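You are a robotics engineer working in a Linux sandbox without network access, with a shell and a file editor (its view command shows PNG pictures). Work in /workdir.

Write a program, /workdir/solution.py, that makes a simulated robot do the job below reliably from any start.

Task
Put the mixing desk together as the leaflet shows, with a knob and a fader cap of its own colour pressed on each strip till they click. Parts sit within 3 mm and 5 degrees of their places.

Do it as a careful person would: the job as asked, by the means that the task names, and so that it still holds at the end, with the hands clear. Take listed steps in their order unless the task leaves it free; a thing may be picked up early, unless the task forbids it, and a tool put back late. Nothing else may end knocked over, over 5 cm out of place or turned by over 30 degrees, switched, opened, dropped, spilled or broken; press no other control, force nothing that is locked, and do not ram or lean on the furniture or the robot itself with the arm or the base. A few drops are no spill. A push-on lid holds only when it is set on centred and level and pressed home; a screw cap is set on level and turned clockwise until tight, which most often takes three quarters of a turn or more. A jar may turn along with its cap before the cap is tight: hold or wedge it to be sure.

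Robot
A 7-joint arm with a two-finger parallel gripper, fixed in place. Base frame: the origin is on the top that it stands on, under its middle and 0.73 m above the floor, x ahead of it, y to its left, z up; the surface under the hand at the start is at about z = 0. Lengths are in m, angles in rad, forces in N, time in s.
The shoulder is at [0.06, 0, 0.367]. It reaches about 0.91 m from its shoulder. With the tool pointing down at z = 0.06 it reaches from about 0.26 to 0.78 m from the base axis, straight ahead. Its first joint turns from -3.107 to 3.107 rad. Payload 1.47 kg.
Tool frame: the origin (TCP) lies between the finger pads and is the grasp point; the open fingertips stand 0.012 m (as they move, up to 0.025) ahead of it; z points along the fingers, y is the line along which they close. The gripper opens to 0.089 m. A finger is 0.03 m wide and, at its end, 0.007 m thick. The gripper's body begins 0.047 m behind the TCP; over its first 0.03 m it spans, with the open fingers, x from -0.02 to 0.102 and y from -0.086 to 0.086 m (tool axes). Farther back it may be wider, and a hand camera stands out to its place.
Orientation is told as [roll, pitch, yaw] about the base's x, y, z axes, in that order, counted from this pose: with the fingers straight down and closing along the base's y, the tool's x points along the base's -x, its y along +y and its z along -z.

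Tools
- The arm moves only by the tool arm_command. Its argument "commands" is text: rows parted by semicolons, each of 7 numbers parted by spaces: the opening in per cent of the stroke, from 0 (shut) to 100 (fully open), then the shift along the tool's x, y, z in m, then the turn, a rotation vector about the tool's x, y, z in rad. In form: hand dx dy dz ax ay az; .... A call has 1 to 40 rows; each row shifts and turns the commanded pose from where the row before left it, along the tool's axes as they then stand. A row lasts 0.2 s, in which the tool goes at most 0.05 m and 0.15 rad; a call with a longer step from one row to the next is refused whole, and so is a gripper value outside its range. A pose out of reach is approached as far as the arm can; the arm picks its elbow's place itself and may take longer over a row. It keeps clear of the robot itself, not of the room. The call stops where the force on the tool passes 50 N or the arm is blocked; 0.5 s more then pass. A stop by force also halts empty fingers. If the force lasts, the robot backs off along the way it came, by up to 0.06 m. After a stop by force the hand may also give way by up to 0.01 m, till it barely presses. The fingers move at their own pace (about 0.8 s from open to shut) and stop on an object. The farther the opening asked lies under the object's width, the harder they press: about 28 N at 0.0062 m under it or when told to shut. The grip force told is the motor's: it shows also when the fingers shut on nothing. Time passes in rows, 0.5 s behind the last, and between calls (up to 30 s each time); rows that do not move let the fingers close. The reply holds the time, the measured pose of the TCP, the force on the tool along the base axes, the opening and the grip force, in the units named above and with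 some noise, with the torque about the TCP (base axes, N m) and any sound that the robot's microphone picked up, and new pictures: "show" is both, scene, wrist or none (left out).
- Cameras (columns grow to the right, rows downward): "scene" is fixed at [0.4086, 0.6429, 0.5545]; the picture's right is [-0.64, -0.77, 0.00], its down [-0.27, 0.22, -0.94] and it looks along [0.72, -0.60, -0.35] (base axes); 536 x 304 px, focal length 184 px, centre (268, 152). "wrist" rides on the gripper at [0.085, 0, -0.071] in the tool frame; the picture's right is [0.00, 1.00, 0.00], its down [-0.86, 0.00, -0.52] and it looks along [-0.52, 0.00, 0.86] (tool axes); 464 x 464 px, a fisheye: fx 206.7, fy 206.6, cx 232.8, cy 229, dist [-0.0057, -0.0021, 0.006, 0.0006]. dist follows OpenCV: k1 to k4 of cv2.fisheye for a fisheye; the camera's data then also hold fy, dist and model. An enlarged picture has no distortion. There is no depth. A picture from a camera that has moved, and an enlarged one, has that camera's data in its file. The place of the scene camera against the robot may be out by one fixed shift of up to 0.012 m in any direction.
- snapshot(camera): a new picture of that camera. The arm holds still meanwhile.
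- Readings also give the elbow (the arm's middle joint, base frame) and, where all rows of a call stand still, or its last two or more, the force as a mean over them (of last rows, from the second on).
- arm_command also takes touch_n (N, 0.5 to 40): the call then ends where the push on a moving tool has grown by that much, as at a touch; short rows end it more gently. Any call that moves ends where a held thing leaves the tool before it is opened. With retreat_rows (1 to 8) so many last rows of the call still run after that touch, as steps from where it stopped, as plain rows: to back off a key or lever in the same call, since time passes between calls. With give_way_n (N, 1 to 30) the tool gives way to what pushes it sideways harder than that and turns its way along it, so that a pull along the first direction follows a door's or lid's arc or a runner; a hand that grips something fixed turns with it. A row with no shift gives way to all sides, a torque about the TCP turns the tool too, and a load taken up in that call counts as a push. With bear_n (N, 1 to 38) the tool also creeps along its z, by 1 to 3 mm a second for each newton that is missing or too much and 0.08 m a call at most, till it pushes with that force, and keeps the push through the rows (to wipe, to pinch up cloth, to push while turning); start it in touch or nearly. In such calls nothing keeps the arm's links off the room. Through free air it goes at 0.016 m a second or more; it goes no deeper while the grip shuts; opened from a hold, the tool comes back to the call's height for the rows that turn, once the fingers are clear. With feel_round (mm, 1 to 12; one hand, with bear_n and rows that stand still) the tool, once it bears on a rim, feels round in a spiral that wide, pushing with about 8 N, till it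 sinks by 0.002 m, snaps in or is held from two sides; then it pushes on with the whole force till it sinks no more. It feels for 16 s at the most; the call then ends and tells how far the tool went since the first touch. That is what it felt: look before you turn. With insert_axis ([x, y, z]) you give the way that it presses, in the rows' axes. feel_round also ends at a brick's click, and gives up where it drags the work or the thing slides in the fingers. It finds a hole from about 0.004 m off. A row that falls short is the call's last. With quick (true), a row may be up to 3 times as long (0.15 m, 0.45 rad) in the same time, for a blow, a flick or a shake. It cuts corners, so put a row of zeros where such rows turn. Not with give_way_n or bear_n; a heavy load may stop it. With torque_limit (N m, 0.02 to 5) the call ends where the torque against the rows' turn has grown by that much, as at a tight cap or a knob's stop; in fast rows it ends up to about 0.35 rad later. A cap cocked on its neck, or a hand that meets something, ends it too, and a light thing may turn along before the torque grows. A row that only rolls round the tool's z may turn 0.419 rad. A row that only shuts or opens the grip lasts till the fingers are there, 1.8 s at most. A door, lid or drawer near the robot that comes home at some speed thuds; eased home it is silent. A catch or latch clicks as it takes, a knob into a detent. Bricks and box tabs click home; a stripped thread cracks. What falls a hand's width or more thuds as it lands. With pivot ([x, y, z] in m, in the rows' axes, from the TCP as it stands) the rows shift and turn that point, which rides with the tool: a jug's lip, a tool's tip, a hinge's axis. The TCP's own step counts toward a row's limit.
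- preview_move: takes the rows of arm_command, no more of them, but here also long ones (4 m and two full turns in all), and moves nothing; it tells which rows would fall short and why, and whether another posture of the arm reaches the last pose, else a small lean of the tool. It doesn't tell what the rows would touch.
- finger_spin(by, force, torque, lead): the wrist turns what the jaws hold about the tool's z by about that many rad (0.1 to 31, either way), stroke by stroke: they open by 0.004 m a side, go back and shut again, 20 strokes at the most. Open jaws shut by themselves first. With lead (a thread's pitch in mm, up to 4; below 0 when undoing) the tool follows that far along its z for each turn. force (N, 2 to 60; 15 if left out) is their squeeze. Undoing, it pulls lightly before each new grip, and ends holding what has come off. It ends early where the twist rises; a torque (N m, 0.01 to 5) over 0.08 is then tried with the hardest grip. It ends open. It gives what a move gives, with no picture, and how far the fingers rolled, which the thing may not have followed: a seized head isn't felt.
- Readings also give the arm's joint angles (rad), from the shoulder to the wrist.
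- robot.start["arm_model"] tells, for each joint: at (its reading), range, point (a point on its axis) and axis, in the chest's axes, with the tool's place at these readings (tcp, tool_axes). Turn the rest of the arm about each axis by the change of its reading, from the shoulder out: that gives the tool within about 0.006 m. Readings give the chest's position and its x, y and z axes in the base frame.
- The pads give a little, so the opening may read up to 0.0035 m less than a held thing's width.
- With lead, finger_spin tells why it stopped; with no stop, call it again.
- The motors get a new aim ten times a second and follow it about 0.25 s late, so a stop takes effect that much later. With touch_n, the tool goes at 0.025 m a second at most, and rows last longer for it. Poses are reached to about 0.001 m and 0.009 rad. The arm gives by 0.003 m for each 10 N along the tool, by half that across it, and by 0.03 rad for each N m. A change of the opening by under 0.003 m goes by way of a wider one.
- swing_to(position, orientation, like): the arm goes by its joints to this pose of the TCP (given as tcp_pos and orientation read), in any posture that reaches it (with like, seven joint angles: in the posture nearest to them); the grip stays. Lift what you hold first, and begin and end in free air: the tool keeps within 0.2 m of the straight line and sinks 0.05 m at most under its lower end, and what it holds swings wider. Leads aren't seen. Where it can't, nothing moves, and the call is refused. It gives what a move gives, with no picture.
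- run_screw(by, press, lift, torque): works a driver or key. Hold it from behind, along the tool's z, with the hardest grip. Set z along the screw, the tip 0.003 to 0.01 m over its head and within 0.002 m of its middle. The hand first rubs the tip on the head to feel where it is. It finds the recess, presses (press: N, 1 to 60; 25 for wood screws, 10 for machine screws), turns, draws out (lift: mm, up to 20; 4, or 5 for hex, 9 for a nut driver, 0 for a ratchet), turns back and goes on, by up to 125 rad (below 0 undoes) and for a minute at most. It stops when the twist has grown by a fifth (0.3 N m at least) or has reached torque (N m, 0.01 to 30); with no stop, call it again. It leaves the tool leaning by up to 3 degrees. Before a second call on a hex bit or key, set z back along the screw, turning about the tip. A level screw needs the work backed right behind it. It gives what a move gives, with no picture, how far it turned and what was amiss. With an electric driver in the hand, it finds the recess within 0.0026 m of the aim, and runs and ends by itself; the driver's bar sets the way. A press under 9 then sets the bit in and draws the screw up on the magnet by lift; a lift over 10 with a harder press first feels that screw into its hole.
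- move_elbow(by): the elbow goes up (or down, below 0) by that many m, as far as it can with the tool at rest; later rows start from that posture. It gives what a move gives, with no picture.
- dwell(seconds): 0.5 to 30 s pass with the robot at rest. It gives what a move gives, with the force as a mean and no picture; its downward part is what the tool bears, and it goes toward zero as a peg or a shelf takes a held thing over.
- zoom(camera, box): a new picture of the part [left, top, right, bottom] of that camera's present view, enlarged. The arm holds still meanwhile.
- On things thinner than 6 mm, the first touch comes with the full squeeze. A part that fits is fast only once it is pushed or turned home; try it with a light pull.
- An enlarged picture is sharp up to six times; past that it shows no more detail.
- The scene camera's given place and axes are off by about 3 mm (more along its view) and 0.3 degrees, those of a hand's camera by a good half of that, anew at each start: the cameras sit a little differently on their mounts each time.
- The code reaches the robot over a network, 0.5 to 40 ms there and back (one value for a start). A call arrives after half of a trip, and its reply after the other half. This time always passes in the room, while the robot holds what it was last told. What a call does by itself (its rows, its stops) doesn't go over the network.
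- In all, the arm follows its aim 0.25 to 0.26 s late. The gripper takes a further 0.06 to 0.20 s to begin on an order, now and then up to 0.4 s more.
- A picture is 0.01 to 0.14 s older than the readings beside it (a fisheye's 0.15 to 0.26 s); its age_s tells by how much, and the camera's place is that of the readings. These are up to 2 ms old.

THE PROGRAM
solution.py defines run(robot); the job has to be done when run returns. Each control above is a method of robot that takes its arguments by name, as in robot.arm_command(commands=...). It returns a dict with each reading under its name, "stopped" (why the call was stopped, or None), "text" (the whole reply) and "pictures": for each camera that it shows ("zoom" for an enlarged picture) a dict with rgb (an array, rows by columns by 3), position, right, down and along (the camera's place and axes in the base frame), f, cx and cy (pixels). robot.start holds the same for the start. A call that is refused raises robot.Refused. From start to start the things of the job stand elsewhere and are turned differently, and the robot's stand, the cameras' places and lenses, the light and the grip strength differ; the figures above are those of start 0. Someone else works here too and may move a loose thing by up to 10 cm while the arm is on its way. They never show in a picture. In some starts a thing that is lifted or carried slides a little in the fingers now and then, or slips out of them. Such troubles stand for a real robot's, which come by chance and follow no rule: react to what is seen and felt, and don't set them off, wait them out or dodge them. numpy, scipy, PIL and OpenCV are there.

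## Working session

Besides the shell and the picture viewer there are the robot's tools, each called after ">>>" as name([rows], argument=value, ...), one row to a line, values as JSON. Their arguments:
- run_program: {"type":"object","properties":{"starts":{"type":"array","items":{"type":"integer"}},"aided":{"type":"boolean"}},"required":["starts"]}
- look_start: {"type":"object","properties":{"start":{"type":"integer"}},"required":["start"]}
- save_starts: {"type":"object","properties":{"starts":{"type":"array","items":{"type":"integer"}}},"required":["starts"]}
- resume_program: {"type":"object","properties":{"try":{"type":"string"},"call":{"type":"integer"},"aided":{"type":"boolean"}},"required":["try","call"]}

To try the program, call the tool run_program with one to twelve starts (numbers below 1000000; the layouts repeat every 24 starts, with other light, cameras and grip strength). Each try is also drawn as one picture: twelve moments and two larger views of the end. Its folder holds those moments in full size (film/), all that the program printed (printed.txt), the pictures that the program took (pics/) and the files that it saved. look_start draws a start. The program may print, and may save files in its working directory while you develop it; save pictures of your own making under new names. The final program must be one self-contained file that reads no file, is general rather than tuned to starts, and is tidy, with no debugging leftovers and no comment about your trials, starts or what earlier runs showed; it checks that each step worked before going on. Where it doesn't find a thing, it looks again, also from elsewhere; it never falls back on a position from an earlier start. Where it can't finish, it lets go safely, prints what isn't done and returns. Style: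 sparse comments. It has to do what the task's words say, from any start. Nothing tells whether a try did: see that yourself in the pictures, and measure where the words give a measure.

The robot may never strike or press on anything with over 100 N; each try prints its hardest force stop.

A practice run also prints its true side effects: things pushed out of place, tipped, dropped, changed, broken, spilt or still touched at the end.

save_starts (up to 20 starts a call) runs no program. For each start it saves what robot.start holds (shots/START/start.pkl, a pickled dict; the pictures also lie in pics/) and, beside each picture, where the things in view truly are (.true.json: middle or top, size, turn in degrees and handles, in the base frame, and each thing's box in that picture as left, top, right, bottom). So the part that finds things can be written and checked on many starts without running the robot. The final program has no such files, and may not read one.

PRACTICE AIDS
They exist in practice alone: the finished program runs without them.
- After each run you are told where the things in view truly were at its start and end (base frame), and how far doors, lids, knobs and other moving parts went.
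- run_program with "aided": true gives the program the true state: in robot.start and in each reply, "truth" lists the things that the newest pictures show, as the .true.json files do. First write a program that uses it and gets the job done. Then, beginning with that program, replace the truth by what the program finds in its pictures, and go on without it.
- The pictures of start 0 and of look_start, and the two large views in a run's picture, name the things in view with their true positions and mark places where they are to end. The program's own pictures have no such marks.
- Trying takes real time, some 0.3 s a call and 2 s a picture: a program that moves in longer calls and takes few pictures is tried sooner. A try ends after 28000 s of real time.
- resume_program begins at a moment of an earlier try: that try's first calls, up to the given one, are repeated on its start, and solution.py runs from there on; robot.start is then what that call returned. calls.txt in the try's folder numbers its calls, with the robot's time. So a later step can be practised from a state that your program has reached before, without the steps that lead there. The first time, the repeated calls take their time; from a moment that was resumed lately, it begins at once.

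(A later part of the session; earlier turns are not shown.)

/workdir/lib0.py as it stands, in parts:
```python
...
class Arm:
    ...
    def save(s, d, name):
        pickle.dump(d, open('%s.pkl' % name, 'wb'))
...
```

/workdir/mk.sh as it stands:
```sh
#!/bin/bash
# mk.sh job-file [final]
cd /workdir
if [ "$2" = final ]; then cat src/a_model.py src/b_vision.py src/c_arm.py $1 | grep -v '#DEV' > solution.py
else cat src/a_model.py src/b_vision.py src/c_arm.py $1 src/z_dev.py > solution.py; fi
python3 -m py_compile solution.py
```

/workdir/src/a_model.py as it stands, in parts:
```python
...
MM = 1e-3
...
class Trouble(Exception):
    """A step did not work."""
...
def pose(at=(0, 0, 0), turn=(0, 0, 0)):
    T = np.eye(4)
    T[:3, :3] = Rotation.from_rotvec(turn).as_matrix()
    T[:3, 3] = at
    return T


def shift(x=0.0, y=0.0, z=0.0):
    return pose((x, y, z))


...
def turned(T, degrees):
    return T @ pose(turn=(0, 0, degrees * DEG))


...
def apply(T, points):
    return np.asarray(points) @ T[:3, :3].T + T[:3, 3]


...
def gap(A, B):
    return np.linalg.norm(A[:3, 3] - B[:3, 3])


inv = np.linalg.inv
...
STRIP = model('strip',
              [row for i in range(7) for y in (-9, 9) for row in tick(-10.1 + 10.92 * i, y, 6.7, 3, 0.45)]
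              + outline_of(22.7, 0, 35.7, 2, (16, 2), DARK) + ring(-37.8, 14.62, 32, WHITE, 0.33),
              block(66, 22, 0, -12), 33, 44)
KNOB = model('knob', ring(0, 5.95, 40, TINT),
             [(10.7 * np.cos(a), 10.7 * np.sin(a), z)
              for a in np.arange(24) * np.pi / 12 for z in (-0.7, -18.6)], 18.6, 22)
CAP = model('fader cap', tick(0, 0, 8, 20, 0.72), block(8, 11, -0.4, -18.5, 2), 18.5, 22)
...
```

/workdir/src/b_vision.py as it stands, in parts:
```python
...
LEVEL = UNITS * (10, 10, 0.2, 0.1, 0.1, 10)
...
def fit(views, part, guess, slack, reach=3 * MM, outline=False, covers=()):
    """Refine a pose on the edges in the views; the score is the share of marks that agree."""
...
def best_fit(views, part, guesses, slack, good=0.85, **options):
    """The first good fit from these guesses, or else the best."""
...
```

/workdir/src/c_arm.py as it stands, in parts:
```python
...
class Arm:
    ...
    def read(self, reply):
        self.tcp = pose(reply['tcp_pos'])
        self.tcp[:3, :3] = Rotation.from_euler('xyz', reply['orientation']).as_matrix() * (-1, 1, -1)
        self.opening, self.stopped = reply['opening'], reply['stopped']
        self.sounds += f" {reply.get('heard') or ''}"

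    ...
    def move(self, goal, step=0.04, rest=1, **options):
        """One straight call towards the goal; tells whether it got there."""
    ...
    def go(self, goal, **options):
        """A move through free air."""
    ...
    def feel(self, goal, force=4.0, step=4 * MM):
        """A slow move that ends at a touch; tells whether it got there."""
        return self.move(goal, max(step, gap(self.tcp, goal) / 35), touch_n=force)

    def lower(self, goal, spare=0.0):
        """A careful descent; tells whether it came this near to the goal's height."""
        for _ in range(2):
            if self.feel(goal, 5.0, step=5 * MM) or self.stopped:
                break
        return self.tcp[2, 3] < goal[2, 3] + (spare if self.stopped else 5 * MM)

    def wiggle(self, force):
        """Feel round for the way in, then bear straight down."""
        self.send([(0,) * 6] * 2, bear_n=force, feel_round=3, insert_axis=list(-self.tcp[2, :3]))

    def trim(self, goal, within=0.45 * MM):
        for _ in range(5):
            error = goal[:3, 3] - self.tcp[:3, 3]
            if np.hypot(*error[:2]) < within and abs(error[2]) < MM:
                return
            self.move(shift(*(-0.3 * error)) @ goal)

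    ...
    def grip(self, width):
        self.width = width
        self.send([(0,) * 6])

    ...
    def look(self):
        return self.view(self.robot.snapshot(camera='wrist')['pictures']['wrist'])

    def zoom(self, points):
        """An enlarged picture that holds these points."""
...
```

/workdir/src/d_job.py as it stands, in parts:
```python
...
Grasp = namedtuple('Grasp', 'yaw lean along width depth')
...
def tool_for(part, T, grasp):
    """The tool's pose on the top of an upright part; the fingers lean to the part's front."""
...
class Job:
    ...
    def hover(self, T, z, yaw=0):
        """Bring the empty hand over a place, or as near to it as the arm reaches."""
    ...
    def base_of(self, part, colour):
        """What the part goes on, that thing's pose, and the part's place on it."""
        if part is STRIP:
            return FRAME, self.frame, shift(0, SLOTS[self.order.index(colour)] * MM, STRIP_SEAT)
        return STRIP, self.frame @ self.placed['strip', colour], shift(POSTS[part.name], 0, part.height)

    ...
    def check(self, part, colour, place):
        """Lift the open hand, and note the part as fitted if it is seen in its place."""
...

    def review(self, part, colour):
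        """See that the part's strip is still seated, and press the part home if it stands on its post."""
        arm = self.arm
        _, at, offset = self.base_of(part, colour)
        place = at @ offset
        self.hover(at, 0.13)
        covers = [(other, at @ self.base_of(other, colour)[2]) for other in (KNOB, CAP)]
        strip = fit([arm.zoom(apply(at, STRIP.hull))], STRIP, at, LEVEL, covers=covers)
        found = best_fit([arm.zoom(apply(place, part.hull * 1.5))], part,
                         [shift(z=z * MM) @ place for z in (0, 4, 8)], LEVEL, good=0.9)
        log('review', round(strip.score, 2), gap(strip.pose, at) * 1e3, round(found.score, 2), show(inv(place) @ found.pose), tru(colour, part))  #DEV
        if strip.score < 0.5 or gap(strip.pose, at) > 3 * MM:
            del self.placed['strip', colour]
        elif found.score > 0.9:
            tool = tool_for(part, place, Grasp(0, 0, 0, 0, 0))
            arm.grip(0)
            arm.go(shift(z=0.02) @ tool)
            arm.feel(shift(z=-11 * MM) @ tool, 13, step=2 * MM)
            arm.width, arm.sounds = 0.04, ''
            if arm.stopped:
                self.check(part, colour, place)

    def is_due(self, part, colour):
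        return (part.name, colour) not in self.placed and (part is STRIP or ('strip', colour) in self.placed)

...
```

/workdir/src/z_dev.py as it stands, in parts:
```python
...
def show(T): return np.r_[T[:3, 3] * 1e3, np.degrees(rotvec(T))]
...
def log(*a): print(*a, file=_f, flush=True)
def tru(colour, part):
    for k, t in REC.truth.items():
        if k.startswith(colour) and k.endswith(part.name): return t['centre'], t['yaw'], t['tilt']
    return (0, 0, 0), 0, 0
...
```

```bash
cd /workdir; ls runs/035_start109 runs/035_start109/film; cat runs/035_start109/printed.txt; awk '{printf "%s:%s:%s ", $1,$2,substr($4,1,4)}' runs/035_start109/calls.txt | fold -w 200 | tail -16; ls runs/035_start109/pics | grep png | tail -48 | tr '\n' ' '
```

```text
runs/035_start109:
calls.txt
film
film.png
pics
printed.txt
solution.py

runs/035_start109/film:
00_0s.png
01_25s.png
02_51s.png
03_77s.png
04_103s.png
05_138s.png
06_163s.png
07_205s.png
08_258s.png
09_320s.png
10_397s.png
11_478s.png
Trouble: a move fell short (stopped in row 13: the held thing left the tool; the commanded pose is now the measured one)
Trouble: the blue strip had fallen
Trouble: the grip missed the yellow fader cap
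Trouble: the yellow fader cap has shifted in the fingers
The mixing desk is complete.
161:214.9:arm_ 162:214.9:zoom 163:218.4:arm_ 164:218.4:zoom 165:220.2:arm_ 166:224.7:arm_ 167:224.7:zoom 168:227.5:arm_ 169:228.6:arm_ 170:228.6:zoom 171:230.2:arm_ 172:232.7:arm_ 173:232.7:zoom 174:2
33.8:arm_ 175:233.8:zoom 176:234.8:arm_ 177:236.3:arm_ 178:238.6:arm_ 179:239.5:arm_ 180:240.6:arm_ 181:240.6:zoom 182:242.0:arm_ 183:244.5:arm_ 184:244.5:zoom 185:248.6:arm_ 186:248.6:zoom 187:250.5:
arm_ 188:255.8:arm_ 189:255.8:zoom 190:258.3:arm_ 191:259.2:arm_ 192:260.5:arm_ 193:260.6:zoom 194:261.9:arm_ 195:265.2:arm_ 196:265.2:zoom 197:266.4:arm_ 198:266.4:zoom 199:267.4:arm_ 200:268.8:arm_ 
201:270.9:arm_ 202:272.0:arm_ 203:273.1:arm_ 204:273.1:zoom 205:274.5:arm_ 206:276.8:arm_ 207:276.8:zoom 208:279.1:arm_ 209:279.1:zoom 210:284.2:arm_ 211:284.2:zoom 212:286.7:arm_ 213:288.0:arm_ 214:2
88.0:zoom 215:289.5:arm_ 216:292.1:arm_ 217:292.1:zoom 218:293.2:arm_ 219:293.2:zoom 220:294.2:arm_ 221:295.6:arm_ 222:297.5:arm_ 223:298.6:arm_ 224:299.7:arm_ 225:299.7:zoom 226:301.2:arm_ 227:302.9:
arm_ 228:302.9:zoom 229:305.3:arm_ 230:305.3:zoom 231:310.3:arm_ 232:310.3:zoom 233:312.9:arm_ 234:313.8:arm_ 235:314.9:arm_ 236:314.9:zoom 237:316.2:arm_ 238:319.5:arm_ 239:319.6:zoom 240:320.7:arm_ 
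241:320.7:zoom 242:321.7:arm_ 243:322.6:arm_ 244:323.5:arm_ 245:325.6:arm_ 246:326.7:arm_ 247:327.8:arm_ 248:327.8:zoom 249:329.3:arm_ 250:331.4:arm_ 251:331.4:zoom 252:336.6:arm_ 253:336.6:zoom 254:3
39.3:arm_ 255:340.6:arm_ 256:341.9:arm_ 257:343.6:arm_ 258:345.3:arm_ 259:346.8:swin 260:346.8:snap 261:347.9:arm_ 262:347.9:snap 263:348.2:zoom 264:349.4:arm_ 265:349.4:snap 266:350.9:arm_ 267:350.9:
snap 268:353.0:arm_ 269:353.0:zoom 270:353.1:zoom 271:354.1:arm_ 272:357.3:arm_ 273:357.3:zoom 274:359.3:arm_ 275:363.8:arm_ 276:363.8:zoom 277:366.4:arm_ 278:367.3:arm_ 279:368.6:arm_ 280:368.6:zoom 
281:370.0:arm_ 282:374.3:arm_ 283:374.3:zoom 284:375.4:arm_ 285:375.4:zoom 286:376.2:arm_ 287:378.3:arm_ 288:379.6:swin 289:379.6:snap 290:380.7:arm_ 291:380.7:snap 292:380.9:zoom 293:382.2:arm_ 294:3
82.2:snap 295:383.8:arm_ 296:383.8:snap 297:385.8:arm_ 298:385.8:zoom 299:385.9:zoom 300:387.4:arm_ 301:388.3:arm_ 302:392.1:arm_ 303:393.2:arm_ 304:393.2:zoom 305:394.5:arm_ 306:397.0:arm_ 307:397.0:
zoom 308:402.3:arm_ 309:402.3:zoom 310:404.8:arm_ 311:406.4:arm_ 312:406.4:zoom 313:407.8:arm_ 314:410.7:arm_ 315:410.7:zoom 316:411.9:arm_ 317:411.9:zoom 318:412.8:arm_ 319:413.7:arm_ 320:414.6:arm_ 
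321:415.5:arm_ 322:416.4:arm_ 323:418.4:arm_ 324:421.3:arm_ 325:422.6:arm_ 326:423.7:arm_ 327:423.7:zoom 328:425.2:arm_ 329:427.2:arm_ 330:427.2:zoom 331:432.5:arm_ 332:432.5:zoom 333:435.2:arm_ 334:4
36.7:arm_ 335:436.7:zoom 336:438.1:arm_ 337:440.2:arm_ 338:440.2:zoom 339:441.4:arm_ 340:441.4:zoom 341:442.3:arm_ 342:443.2:arm_ 343:445.0:arm_ 344:449.2:arm_ 345:450.4:arm_ 346:451.5:arm_ 347:451.5:
zoom 348:452.9:arm_ 349:454.2:arm_ 350:454.2:zoom 351:459.4:arm_ 352:459.4:zoom 353:462.0:arm_ 354:463.1:arm_ 355:463.1:zoom 356:464.6:arm_ 357:466.1:arm_ 358:466.1:zoom 359:467.3:arm_ 360:467.3:zoom 
361:468.2:arm_ 362:470.2:arm_ 363:472.8:arm_ 364:473.9:arm_ 365:475.0:arm_ 366:475.0:zoom 367:476.7:arm_ 368:478.0:arm_ 369:478.0:snap 262_zoom.png 264_zoom.png 266_zoom.png 270_zoom.png 274_zoom.png 276_zoom.png 283_zoom.png 286_zoom.png 289_zoom.png 296_wrist.png 298_wrist.png 299_zoom.png 301_wrist.png 303_wrist.png 305_zoom.png 306_zoom.png 310_zoom.png 313_zoom.png 317_zoom.png 320_zoom.png 322_zoom.png 327_wrist.png 329_wrist.png 330_zoom.png 332_wrist.png 334_wrist.png 336_zoom.png 337_zoom.png 342_zoom.png 346_zoom.png 348_zoom.png 351_zoom.png 354_zoom.png 356_zoom.png 367_zoom.png 370_zoom.png 372_zoom.png 375_zoom.png 378_zoom.png 381_zoom.png 388_zoom.png 391_zoom.png 393_zoom.png 396_zoom.png 400_zoom.png 402_zoom.png 408_zoom.png 411_wrist.png 
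```

```bash
cd /workdir && python3 - <<'E'
from PIL import Image
fs=[313,317,320,322,336,337,342,367]
M=Image.new('RGB',(4*400,2*400))
for i,n in enumerate(fs): M.paste(Image.open(f'runs/035_start109/pics/{n}_zoom.png').convert('RGB').resize((400,400)),((i%4)*400,(i//4)*400))
M.save('pics/cap109.png')
E
sed -n '284,304p' runs/035_start109/calls.txt
```

```text
284 375.4 s arm_command
285 375.4 s zoom
286 376.2 s arm_command
287 378.3 s arm_command
288 379.6 s swing_to
289 379.6 s snapshot
290 380.7 s arm_command
291 380.7 s snapshot
292 380.9 s zoom
293 382.2 s arm_command
294 382.2 s snapshot
295 383.8 s arm_command
296 383.8 s snapshot
297 385.8 s arm_command
298 385.8 s zoom
299 385.9 s zoom
300 387.4 s arm_command
301 388.3 s arm_command
302 392.1 s arm_command
303 393.2 s arm_command
304 393.2 s zoom
```

View /workdir/pics/cap109.png

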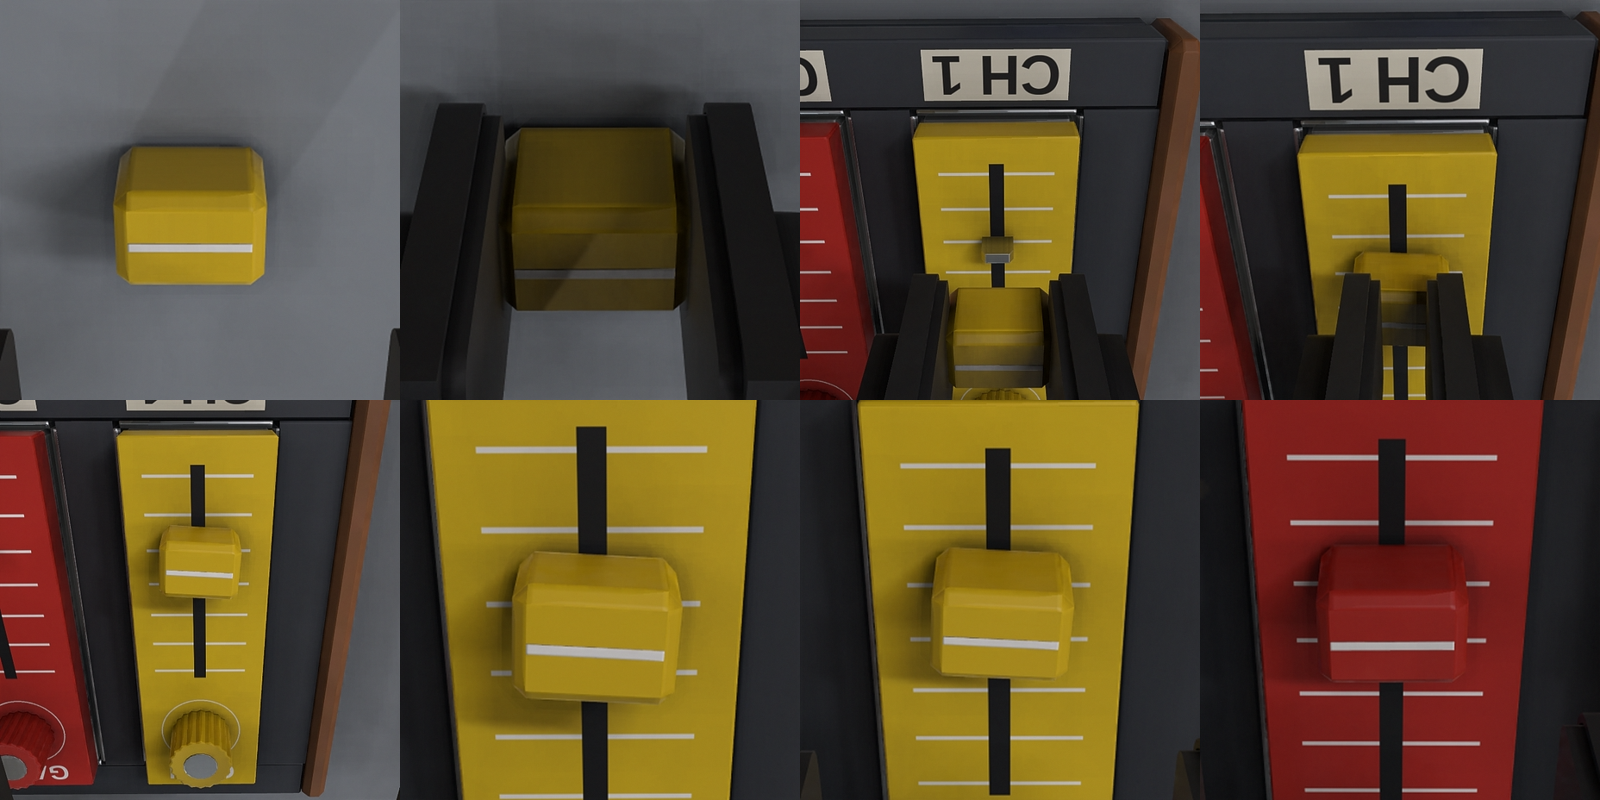

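```bash
cd /workdir && cat > solution.py <<'E'
def run(robot):
    print(robot.start['text'])
    print([(t['name'], t['centre'], t['yaw']) for t in robot.snapshot(camera='wrist').get('truth') or [] if 'cap' in t['name']])
    for n in (8, 13, 20):
        r = robot.arm_command(commands='; '.join(['0 0 0 0 0 0 0'] * 12), bear_n=n)
        print(n, r['tcp_pos'], r['ft_force'], r.get('heard'), r['stopped'])
        print([(t['name'], t['centre'], t['yaw']) for t in robot.snapshot(camera='wrist').get('truth') or [] if 'yellow fader' in t['name']])
    robot.arm_command(commands='0 0 0 -0.03 0 0 0; 50 0 0 -0.03 0 0 0')
E
```

```text
(no output)
```

>>> resume_program(try="035_start109", call=302, aided=true)

```text
start 109: the program ran to its end; ended at 416 s after 8 calls; force stops 0; side effects: none; picture: runs/036_start109/film.png
truly, at the start (base frame, m): blue channel strip middle [0.505, -0.46, 0.032], turned 90.0 degrees; green channel strip middle [0.505, -0.375, 0.032], turned 90.0 degrees; yellow channel strip middle [0.505, 0.045, 0.032], turned 90.0 degrees; red channel strip middle [0.505, 0.13, 0.032], turned 90.0 degrees; yellow gain knob middle [0.662, -0.375, 0.02], turned 90.0 degrees; red gain knob middle [0.662, -0.435, 0.02], turned 90.0 degrees; blue gain knob middle [0.662, -0.255, 0.02], turned 90.0 degrees; green gain knob middle [0.662, -0.315, 0.02], turned 90.0 degrees; yellow fader cap middle [0.662, 0.105, 0.02], turned 90.0 degrees; red fader cap middle [0.662, 0.045, 0.02], turned 90.0 degrees; mixing desk leaflet middle [0.233, -0.252, 0.133], turned 89.0 degrees; small mixing desk frame middle [0.53, -0.165, 0.028], turned 90.0 degrees; mixer kit board middle [0.55, -0.165, 0.006], turned 90.0 degrees
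truly, at the end (base frame, m): blue channel strip middle [0.531, -0.131, 0.044], turned 90.0 degrees; green channel strip middle [0.505, -0.375, 0.032], turned 90.0 degrees; yellow channel strip middle [0.531, -0.265, 0.044], turned 90.0 degrees; red channel strip middle [0.53, -0.199, 0.044], turned 90.0 degrees; yellow gain knob middle [0.662, -0.375, 0.02], turned 90.0 degrees; red gain knob middle [0.492, -0.199, 0.065], turned 89.0 degrees; blue gain knob middle [0.493, -0.131, 0.065], turned 90.0 degrees; green gain knob middle [0.495, -0.065, 0.032], turned 106.0 degrees; yellow fader cap middle [0.516, -0.23, 0.058], turned 90.0 degrees; red fader cap middle [0.662, 0.045, 0.02], turned 90.0 degrees; blue fader cap middle [0.662, -0.015, 0.02], turned 90.0 degrees; green fader cap middle [0.662, -0.075, 0.02], turned 90.0 degrees; small mixing desk frame middle [0.53, -0.165, 0.028], turned 90.0 degrees; mixer kit board middle [0.55, -0.165, 0.006], turned 90.0 degrees; repair board middle [0.503, -0.147, -0.159], turned 90.0 degrees; mixing desk leaflet middle [0.233, -0.252, 0.133], turned 89.0 degrees
truly, parts that move: cable reeler supply drum turns from 0 (shut) to 360 (open) degrees: 0 at the start, 0 to 0 on the way, 0 at the end
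time: 405.4
tcp_pos: [0.5655, -0.2649, 0.0915]
orientation: [0.0, 0.0, -3.138]
ft_force: [-0.8, 0.2, -0.6]
ft_torque: [0.02, 0.0, 0.01]
opening: 0.0
gripper_force: 23.1
joint angles: [-0.469, 0.677, -0.014, 1.808, 0.014, 0.656, -0.496]
elbow: [0.2609, -0.1048, 0.5621]
joints allow a turn about the tool's z of: [4.189, -3.142]
chest position: [0.0, 0.0002, 0.367]
chest axes: [[1.0, 0.0, 0.0], [0.0, 1.0, 0.0], [0.0, 0.0, 1.0]]
[('yellow fader cap', [0.517, -0.229, 0.059], 82.0), ('blue fader cap', [0.662, -0.015, 0.02], 90.0), ('green fader cap', [0.662, -0.075, 0.02], 90.0)]
8 [0.5668, -0.2657, 0.0893] [-2.3, 1.6, 7.1] None None
[('yellow fader cap', [0.516, -0.229, 0.059], 90.0)]
13 [0.567, -0.266, 0.0893] [-5.1, 2.4, 13.3] None None
[('yellow fader cap', [0.516, -0.23, 0.058], 90.0)]
20 [0.5671, -0.266, 0.0892] [-8.2, 3.6, 17.8] None None
[('yellow fader cap', [0.516, -0.23, 0.058], 90.0)]
```

```bash
cd /workdir && cp v/sol_035.py solution.py
```

```text
(no output)
```

```bash
cd /workdir && python3 - <<'E'
p='src/d_job.py'
s=open(p).read()
old=s[s.index("    def review(self"):s.index("    def is_due(self")]
new='''    def press_on(self, part, colour, place):
        """Grip a part that stands on its post, which squares it, and press it till it clicks."""
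        arm, grasp = self.arm, Grasp(0, 0, 0, part.width + 18 * MM, 12 * MM)
        tool = tool_for(part, place, grasp)
        arm.width, arm.sounds = grasp.width, ''
        arm.go(shift(z=0.025) @ tool)
        if not arm.lower(tool):
            raise Trouble(f'the hand met something on its way to the {colour} {part.name}')
        arm.trim(tool)
        arm.grip(0)
        held = arm.opening > part.width - 4 * MM
        for force in (13, 22):
            if held and 'snap' not in arm.sounds:
                arm.wiggle(force)
        arm.grip(grasp.width)
        if held:
            self.check(part, colour, place)

    def review(self, part, colour):
        """See that the part's strip is still seated, and press the part home if it stands on its post."""
        arm = self.arm
        _, at, offset = self.base_of(part, colour)
        self.hover(at, 0.13)
        covers = [(other, at @ self.base_of(other, colour)[2]) for other in (KNOB, CAP)]
        strip = fit([arm.zoom(apply(at, STRIP.hull))], STRIP, at, LEVEL, covers=covers)
        place = strip.pose @ offset
        found = best_fit([arm.zoom(apply(place, part.hull * 1.5))], part,
                         [shift(z=z * MM) @ place for z in (0, 4, 8)], LEVEL, good=0.9)
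        log('review', round(strip.score, 2), gap(strip.pose, at) * 1e3, round(found.score, 2), show(inv(place) @ found.pose), tru(colour, part))  #DEV
        if strip.score < 0.5 or gap(strip.pose, at) > 3 * MM:
            del self.placed['strip', colour]
        elif found.score > 0.9:
            self.press_on(part, colour, place)

'''
s=s.replace(old,new)
open(p,'w').write(s)
E
cat > src/x8.py <<'E'

# staged turned drops onto the own post; the old closed-finger press is tried first on some
LIMIT = 1300
def STAGE(job):
    rng = np.random.default_rng(int(abs(job.frame[0, 3]) * 1e7) % 100000)
    todo = {('knob', 'red'): 0, ('knob', 'green'): 0, ('fader cap', 'yellow'): -4, ('fader cap', 'red'): 7, ('fader cap', 'blue'): 4, ('fader cap', 'green'): -6}
    old = {('fader cap', 'yellow'), ('fader cap', 'red')}
    pick, press, press_on = job.pick, job.press, job.press_on
    def picking(part, colour, T):
        job.now = (part.name, colour)
        return pick(part, colour, T)
    def pressing(part, goal, insist):
        if job.now in todo:
            a = job.arm
            a.move(pose(a.tcp[:3, 3] + (*rng.uniform(-0.5e-3, 0.5e-3, 2), 0.0015)) @ turned(pose(), todo.pop(job.now)) @ pose(-a.tcp[:3, 3]) @ a.tcp)
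            a.grip(a.opening + 0.008)
            a.look()
            print('DROP', job.now, tru(job.now[1], part))
            raise Trouble('staged drop')
        return press(part, goal, insist)
    def on(part, colour, place):
        arm = job.arm
        if (part.name, colour) in old:
            tool = tool_for(part, place, Grasp(0, 0, 0, 0, 0))
            arm.grip(0); arm.sounds = ''
            arm.go(shift(z=0.02) @ tool)
            arm.feel(shift(z=-11 * MM) @ tool, 13, step=2 * MM)
            arm.go(shift(z=0.045) @ tool); arm.look()
            print('OLD', colour, arm.sounds.split(), tru(colour, part))
        press_on(part, colour, place)
        print('NEW', colour, part.name, arm.sounds.split(), tru(colour, part))
    job.pick, job.press, job.press_on = picking, pressing, on
E
cat src/d_job.py src/x8.py > src/tmp.py; ./mk.sh src/tmp.py
```

```text
(no output)
```

>>> run_program(starts=[13,6,0], aided=true)

```text
start 13: the program ran to its end; ended at 657 s after 497 calls; force stops 0; side effects: none; picture: runs/037_start13/film.png
truly, at the start (base frame, m): blue channel strip middle [0.505, -0.46, 0.032], turned 90.0 degrees; green channel strip middle [0.505, -0.375, 0.032], turned 90.0 degrees; yellow channel strip middle [0.505, 0.045, 0.032], turned 90.0 degrees; red channel strip middle [0.505, 0.13, 0.032], turned 90.0 degrees; yellow gain knob middle [0.662, -0.375, 0.02], turned 90.0 degrees; red gain knob middle [0.662, -0.435, 0.02], turned 90.0 degrees; blue gain knob middle [0.662, -0.255, 0.02], turned 90.0 degrees; green gain knob middle [0.662, -0.315, 0.02], turned 90.0 degrees; yellow fader cap middle [0.662, 0.105, 0.02], turned 90.0 degrees; red fader cap middle [0.662, 0.045, 0.02], turned 90.0 degrees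; blue fader cap middle [0.662, -0.015, 0.02], turned 90.0 degrees; green fader cap middle [0.662, -0.075, 0.02], turned 90.0 degrees; small mixing desk frame middle [0.53, -0.165, 0.028], turned 90.0 degrees; mixing desk leaflet middle [0.233, -0.252, 0.133], turned 89.0 degrees; mixer kit board middle [0.55, -0.165, 0.006], turned 90.0 degrees
truly, at the end (base frame, m): blue channel strip middle [0.53, -0.132, 0.044], turned 90.0 degrees; green channel strip middle [0.53, -0.066, 0.044], turned 90.0 degrees; yellow channel strip middle [0.529, -0.264, 0.044], turned 90.0 degrees; red channel strip middle [0.529, -0.198, 0.044], turned 90.0 degrees; yellow gain knob middle [0.491, -0.264, 0.065], turned 90.0 degrees; red gain knob middle [0.491, -0.197, 0.065], turned 89.0 degrees; blue gain knob middle [0.492, -0.131, 0.065], turned 89.0 degrees; green gain knob middle [0.492, -0.066, 0.065], turned 89.0 degrees; yellow fader cap middle [0.563, -0.264, 0.065], turned 92.0 degrees; red fader cap middle [0.563, -0.198, 0.065], turned 88.0 degrees; blue fader cap middle [0.564, -0.132, 0.065], turned 90.0 degrees; green fader cap middle [0.564, -0.066, 0.065], turned 90.0 degrees; small mixing desk frame middle [0.529, -0.165, 0.028], turned 90.0 degrees; mixer kit board middle [0.55, -0.165, 0.006], turned 90.0 degrees; mixing desk leaflet middle [0.233, -0.252, 0.133], turned 89.0 degrees
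truly, parts that move: cable reeler crank turns from 0 (shut) to 360 (open) degrees: 0 at the start, 0 to 0 on the way, 0 at the end
Trouble: the red strip is no longer where it was
DROP ('knob', 'red') ([0.492, -0.199, 0.066], 90.0, 0)
Trouble: staged drop
NEW red knob ['snap'] ([0.492, -0.199, 0.065], 90.0, 0)
DROP ('knob', 'green') ([0.491, -0.065, 0.066], 90.0, 0)
Trouble: staged drop
NEW green knob ['snap'] ([0.492, -0.066, 0.065], 90.0, 0)
DROP ('fader cap', 'yellow') ([0.563, -0.265, 0.066], 91.0, 0)
Trouble: staged drop
OLD yellow ['snap'] ([0.564, -0.265, 0.065], 91.0, 0)
NEW yellow fader cap [] ([0.563, -0.264, 0.065], 92.0, 0)
DROP ('fader cap', 'red') ([0.563, -0.198, 0.066], 89.0, 0)
Trouble: staged drop
OLD red ['snap'] ([0.564, -0.199, 0.065], 89.0, 0)
NEW red fader cap [] ([0.563, -0.198, 0.065], 88.0, 0)
DROP ('fader cap', 'blue') ([0.563, -0.132, 0.066], 86.0, 0)
Trouble: staged drop
NEW blue fader cap ['snap'] ([0.564, -0.132, 0.065], 90.0, 0)
DROP ('fader cap', 'green') ([0.565, -0.071, 0.073], 84.0, 13)
Trouble: staged drop
Trouble: the green fader cap had fallen
The mixing desk is complete.

start 6: the program ran to its end; ended at 688 s after 544 calls; force stops 0; side effects: none; picture: runs/037_start6/film.png
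truly, at the start (base frame, m): blue channel strip middle [0.455, -0.01, 0.032], turned 90.0 degrees; green channel strip middle [0.455, 0.075, 0.032], turned 90.0 degrees; yellow channel strip middle [0.455, 0.495, 0.032], turned 90.0 degrees; red channel strip middle [0.455, 0.58, 0.032], turned 90.0 degrees; yellow gain knob middle [0.612, 0.075, 0.02], turned 90.0 degrees; red gain knob middle [0.612, 0.015, 0.02], turned 90.0 degrees; blue gain knob middle [0.612, 0.195, 0.02], turned 90.0 degrees; green gain knob middle [0.612, 0.135, 0.02], turned 90.0 degrees; yellow fader cap middle [0.612, 0.555, 0.02], turned 90.0 degrees; red fader cap middle [0.612, 0.495, 0.02], turned 90.0 degrees; blue fader cap middle [0.612, 0.435, 0.02], turned 90.0 degrees; green fader cap middle [0.612, 0.375, 0.02], turned 90.0 degrees; mixing desk leaflet middle [0.19, 0.383, 0.133], turned 97.0 degrees; small mixing desk frame middle [0.48, 0.285, 0.028], turned 90.0 degrees
truly, at the end (base frame, m): blue channel strip middle [0.481, 0.317, 0.044], turned 90.0 degrees; green channel strip middle [0.481, 0.384, 0.044], turned 90.0 degrees; yellow channel strip middle [0.481, 0.186, 0.044], turned 90.0 degrees; red channel strip middle [0.48, 0.252, 0.044], turned 90.0 degrees; yellow gain knob middle [0.443, 0.186, 0.065], turned 90.0 degrees; red gain knob middle [0.442, 0.252, 0.065], turned 97.0 degrees; blue gain knob middle [0.443, 0.317, 0.065], turned 90.0 degrees; green gain knob middle [0.443, 0.384, 0.065], turned 84.0 degrees; yellow fader cap middle [0.515, 0.186, 0.065], turned 94.0 degrees; red fader cap middle [0.514, 0.252, 0.065], turned 85.0 degrees; blue fader cap middle [0.515, 0.317, 0.065], turned 90.0 degrees; green fader cap middle [0.515, 0.384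, 0.065], turned 89.0 degrees; small mixing desk frame middle [0.48, 0.285, 0.028], turned 90.0 degrees; mixer kit board middle [0.5, 0.285, 0.006], turned 90.0 degrees; mixing desk leaflet middle [0.19, 0.383, 0.133], turned 97.0 degrees
truly, parts that move: cable reeler crank turns from 0 (shut) to 360 (open) degrees: 0 at the start, 0 to 0 on the way, 0 at the end; cable reeler supply drum turns from 0 (shut) to 360 (open) degrees: 0 at the start, 0 to 0 on the way, 0 at the end
Trouble: the blue strip is no longer where it was
Trouble: the hand met something on its way to the blue strip
DROP ('knob', 'red') ([0.442, 0.252, 0.066], 95.0, 0)
Trouble: staged drop
NEW red knob ['snap'] ([0.442, 0.251, 0.065], 97.0, 0)
DROP ('knob', 'green') ([0.442, 0.385, 0.066], 86.0, 0)
Trouble: staged drop
NEW green knob ['snap'] ([0.442, 0.384, 0.065], 84.0, 0)
DROP ('fader cap', 'yellow') ([0.514, 0.181, 0.072], 86.0, 15)
Trouble: staged drop
OLD yellow ['snap'] ([0.515, 0.185, 0.065], 94.0, 0)
NEW yellow fader cap [] ([0.515, 0.186, 0.065], 94.0, 0)
DROP ('fader cap', 'red') ([0.514, 0.251, 0.066], 85.0, 0)
Trouble: staged drop
OLD red ['snap'] ([0.515, 0.252, 0.065], 85.0, 0)
NEW red fader cap [] ([0.514, 0.252, 0.065], 85.0, 0)
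DROP ('fader cap', 'blue') ([0.515, 0.314, 0.073], 95.0, 12)
Trouble: staged drop
Trouble: the blue fader cap had fallen
DROP ('fader cap', 'green') ([0.514, 0.385, 0.066], 95.0, 0)
Trouble: staged drop
NEW green fader cap ['snap'] ([0.515, 0.384, 0.065], 89.0, 0)
The mixing desk is complete.

start 0: the program ran to its end; ended at 550 s after 444 calls; force stops 0; side effects: none; picture: runs/037_start0/film.png
truly, at the start (base frame, m): blue channel strip middle [0.505, -0.46, 0.032], turned 90.0 degrees; green channel strip middle [0.505, -0.375, 0.032], turned 90.0 degrees; yellow channel strip middle [0.505, 0.045, 0.032], turned 90.0 degrees; red channel strip middle [0.505, 0.13, 0.032], turned 90.0 degrees; yellow gain knob middle [0.662, -0.375, 0.02], turned 90.0 degrees; red gain knob middle [0.662, -0.435, 0.02], turned 90.0 degrees; blue gain knob middle [0.662, -0.255, 0.02], turned 90.0 degrees; green gain knob middle [0.662, -0.315, 0.02], turned 90.0 degrees; yellow fader cap middle [0.662, 0.105, 0.02], turned 90.0 degrees; red fader cap middle [0.662, 0.045, 0.02], turned 90.0 degrees; mixing desk leaflet middle [0.26, -0.278, 0.133], turned 87.0 degrees; small mixing desk frame middle [0.53, -0.165, 0.028], turned 90.0 degrees; mixer kit board middle [0.55, -0.165, 0.006], turned 90.0 degrees
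truly, at the end (base frame, m): blue channel strip middle [0.53, -0.131, 0.044], turned 90.0 degrees; green channel strip middle [0.53, -0.066, 0.044], turned 90.0 degrees; yellow channel strip middle [0.53, -0.264, 0.044], turned 90.0 degrees; red channel strip middle [0.53, -0.198, 0.044], turned 90.0 degrees; yellow gain knob middle [0.492, -0.264, 0.065], turned 90.0 degrees; red gain knob middle [0.492, -0.198, 0.065], turned 89.0 degrees; blue gain knob middle [0.492, -0.132, 0.065], turned 90.0 degrees; green gain knob middle [0.492, -0.066, 0.065], turned 85.0 degrees; yellow fader cap middle [0.564, -0.264, 0.066], turned 92.0 degrees; red fader cap middle [0.564, -0.198, 0.065], turned 85.0 degrees; blue fader cap middle [0.564, -0.131, 0.065], turned 90.0 degrees; green fader cap middle [0.564, -0.066, 0.065], turned 90.0 degrees; small mixing desk frame middle [0.53, -0.165, 0.028], turned 90.0 degrees; mixer kit board middle [0.55, -0.165, 0.006], turned 90.0 degrees; mixing desk leaflet middle [0.26, -0.278, 0.133], turned 87.0 degrees
truly, parts that move: cable reeler crank turns from 0 (shut) to 360 (open) degrees: 0 at the start, 0 to 0 on the way, 0 at the end; cable reeler supply drum turns from 0 (shut) to 360 (open) degrees: 0 at the start, 0 to 0 on the way, 0 at the end
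Trouble: the yellow strip is no longer where it was
DROP ('knob', 'red') ([0.491, -0.198, 0.066], 89.0, 0)
Trouble: staged drop
NEW red knob ['snap'] ([0.492, -0.198, 0.065], 89.0, 0)
DROP ('knob', 'green') ([0.492, -0.066, 0.066], 85.0, 0)
Trouble: staged drop
NEW green knob ['snap'] ([0.492, -0.066, 0.065], 84.0, 0)
DROP ('fader cap', 'yellow') ([0.565, -0.265, 0.066], 92.0, 0)
Trouble: staged drop
OLD yellow ['snap'] ([0.565, -0.265, 0.066], 92.0, 0)
NEW yellow fader cap [] ([0.564, -0.264, 0.066], 92.0, 0)
DROP ('fader cap', 'red') ([0.564, -0.199, 0.066], 85.0, 0)
Trouble: staged drop
OLD red ['snap'] ([0.564, -0.199, 0.065], 85.0, 0)
NEW red fader cap [] ([0.564, -0.198, 0.065], 85.0, 0)
DROP ('fader cap', 'blue') ([0.564, -0.131, 0.066], 90.0, 0)
Trouble: staged drop
NEW blue fader cap ['snap'] ([0.564, -0.131, 0.065], 90.0, 0)
DROP ('fader cap', 'green') ([0.564, -0.066, 0.066], 93.0, 0)
Trouble: staged drop
NEW green fader cap ['snap'] ([0.564, -0.066, 0.065], 90.0, 0)
The mixing desk is complete.
```

```bash
cd /workdir && ./mk.sh src/d_job.py final && awk 'length>120{print FNR": "length}' solution.py; grep -c 'DEV\|STAGE\|tru(' solution.py; cp solution.py v/sol_038.py && cp -r src src_bak_038 && md5sum solution.py
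```

```text
0
3c83b8e6b033da05e5c03a28f887acae  solution.py
```

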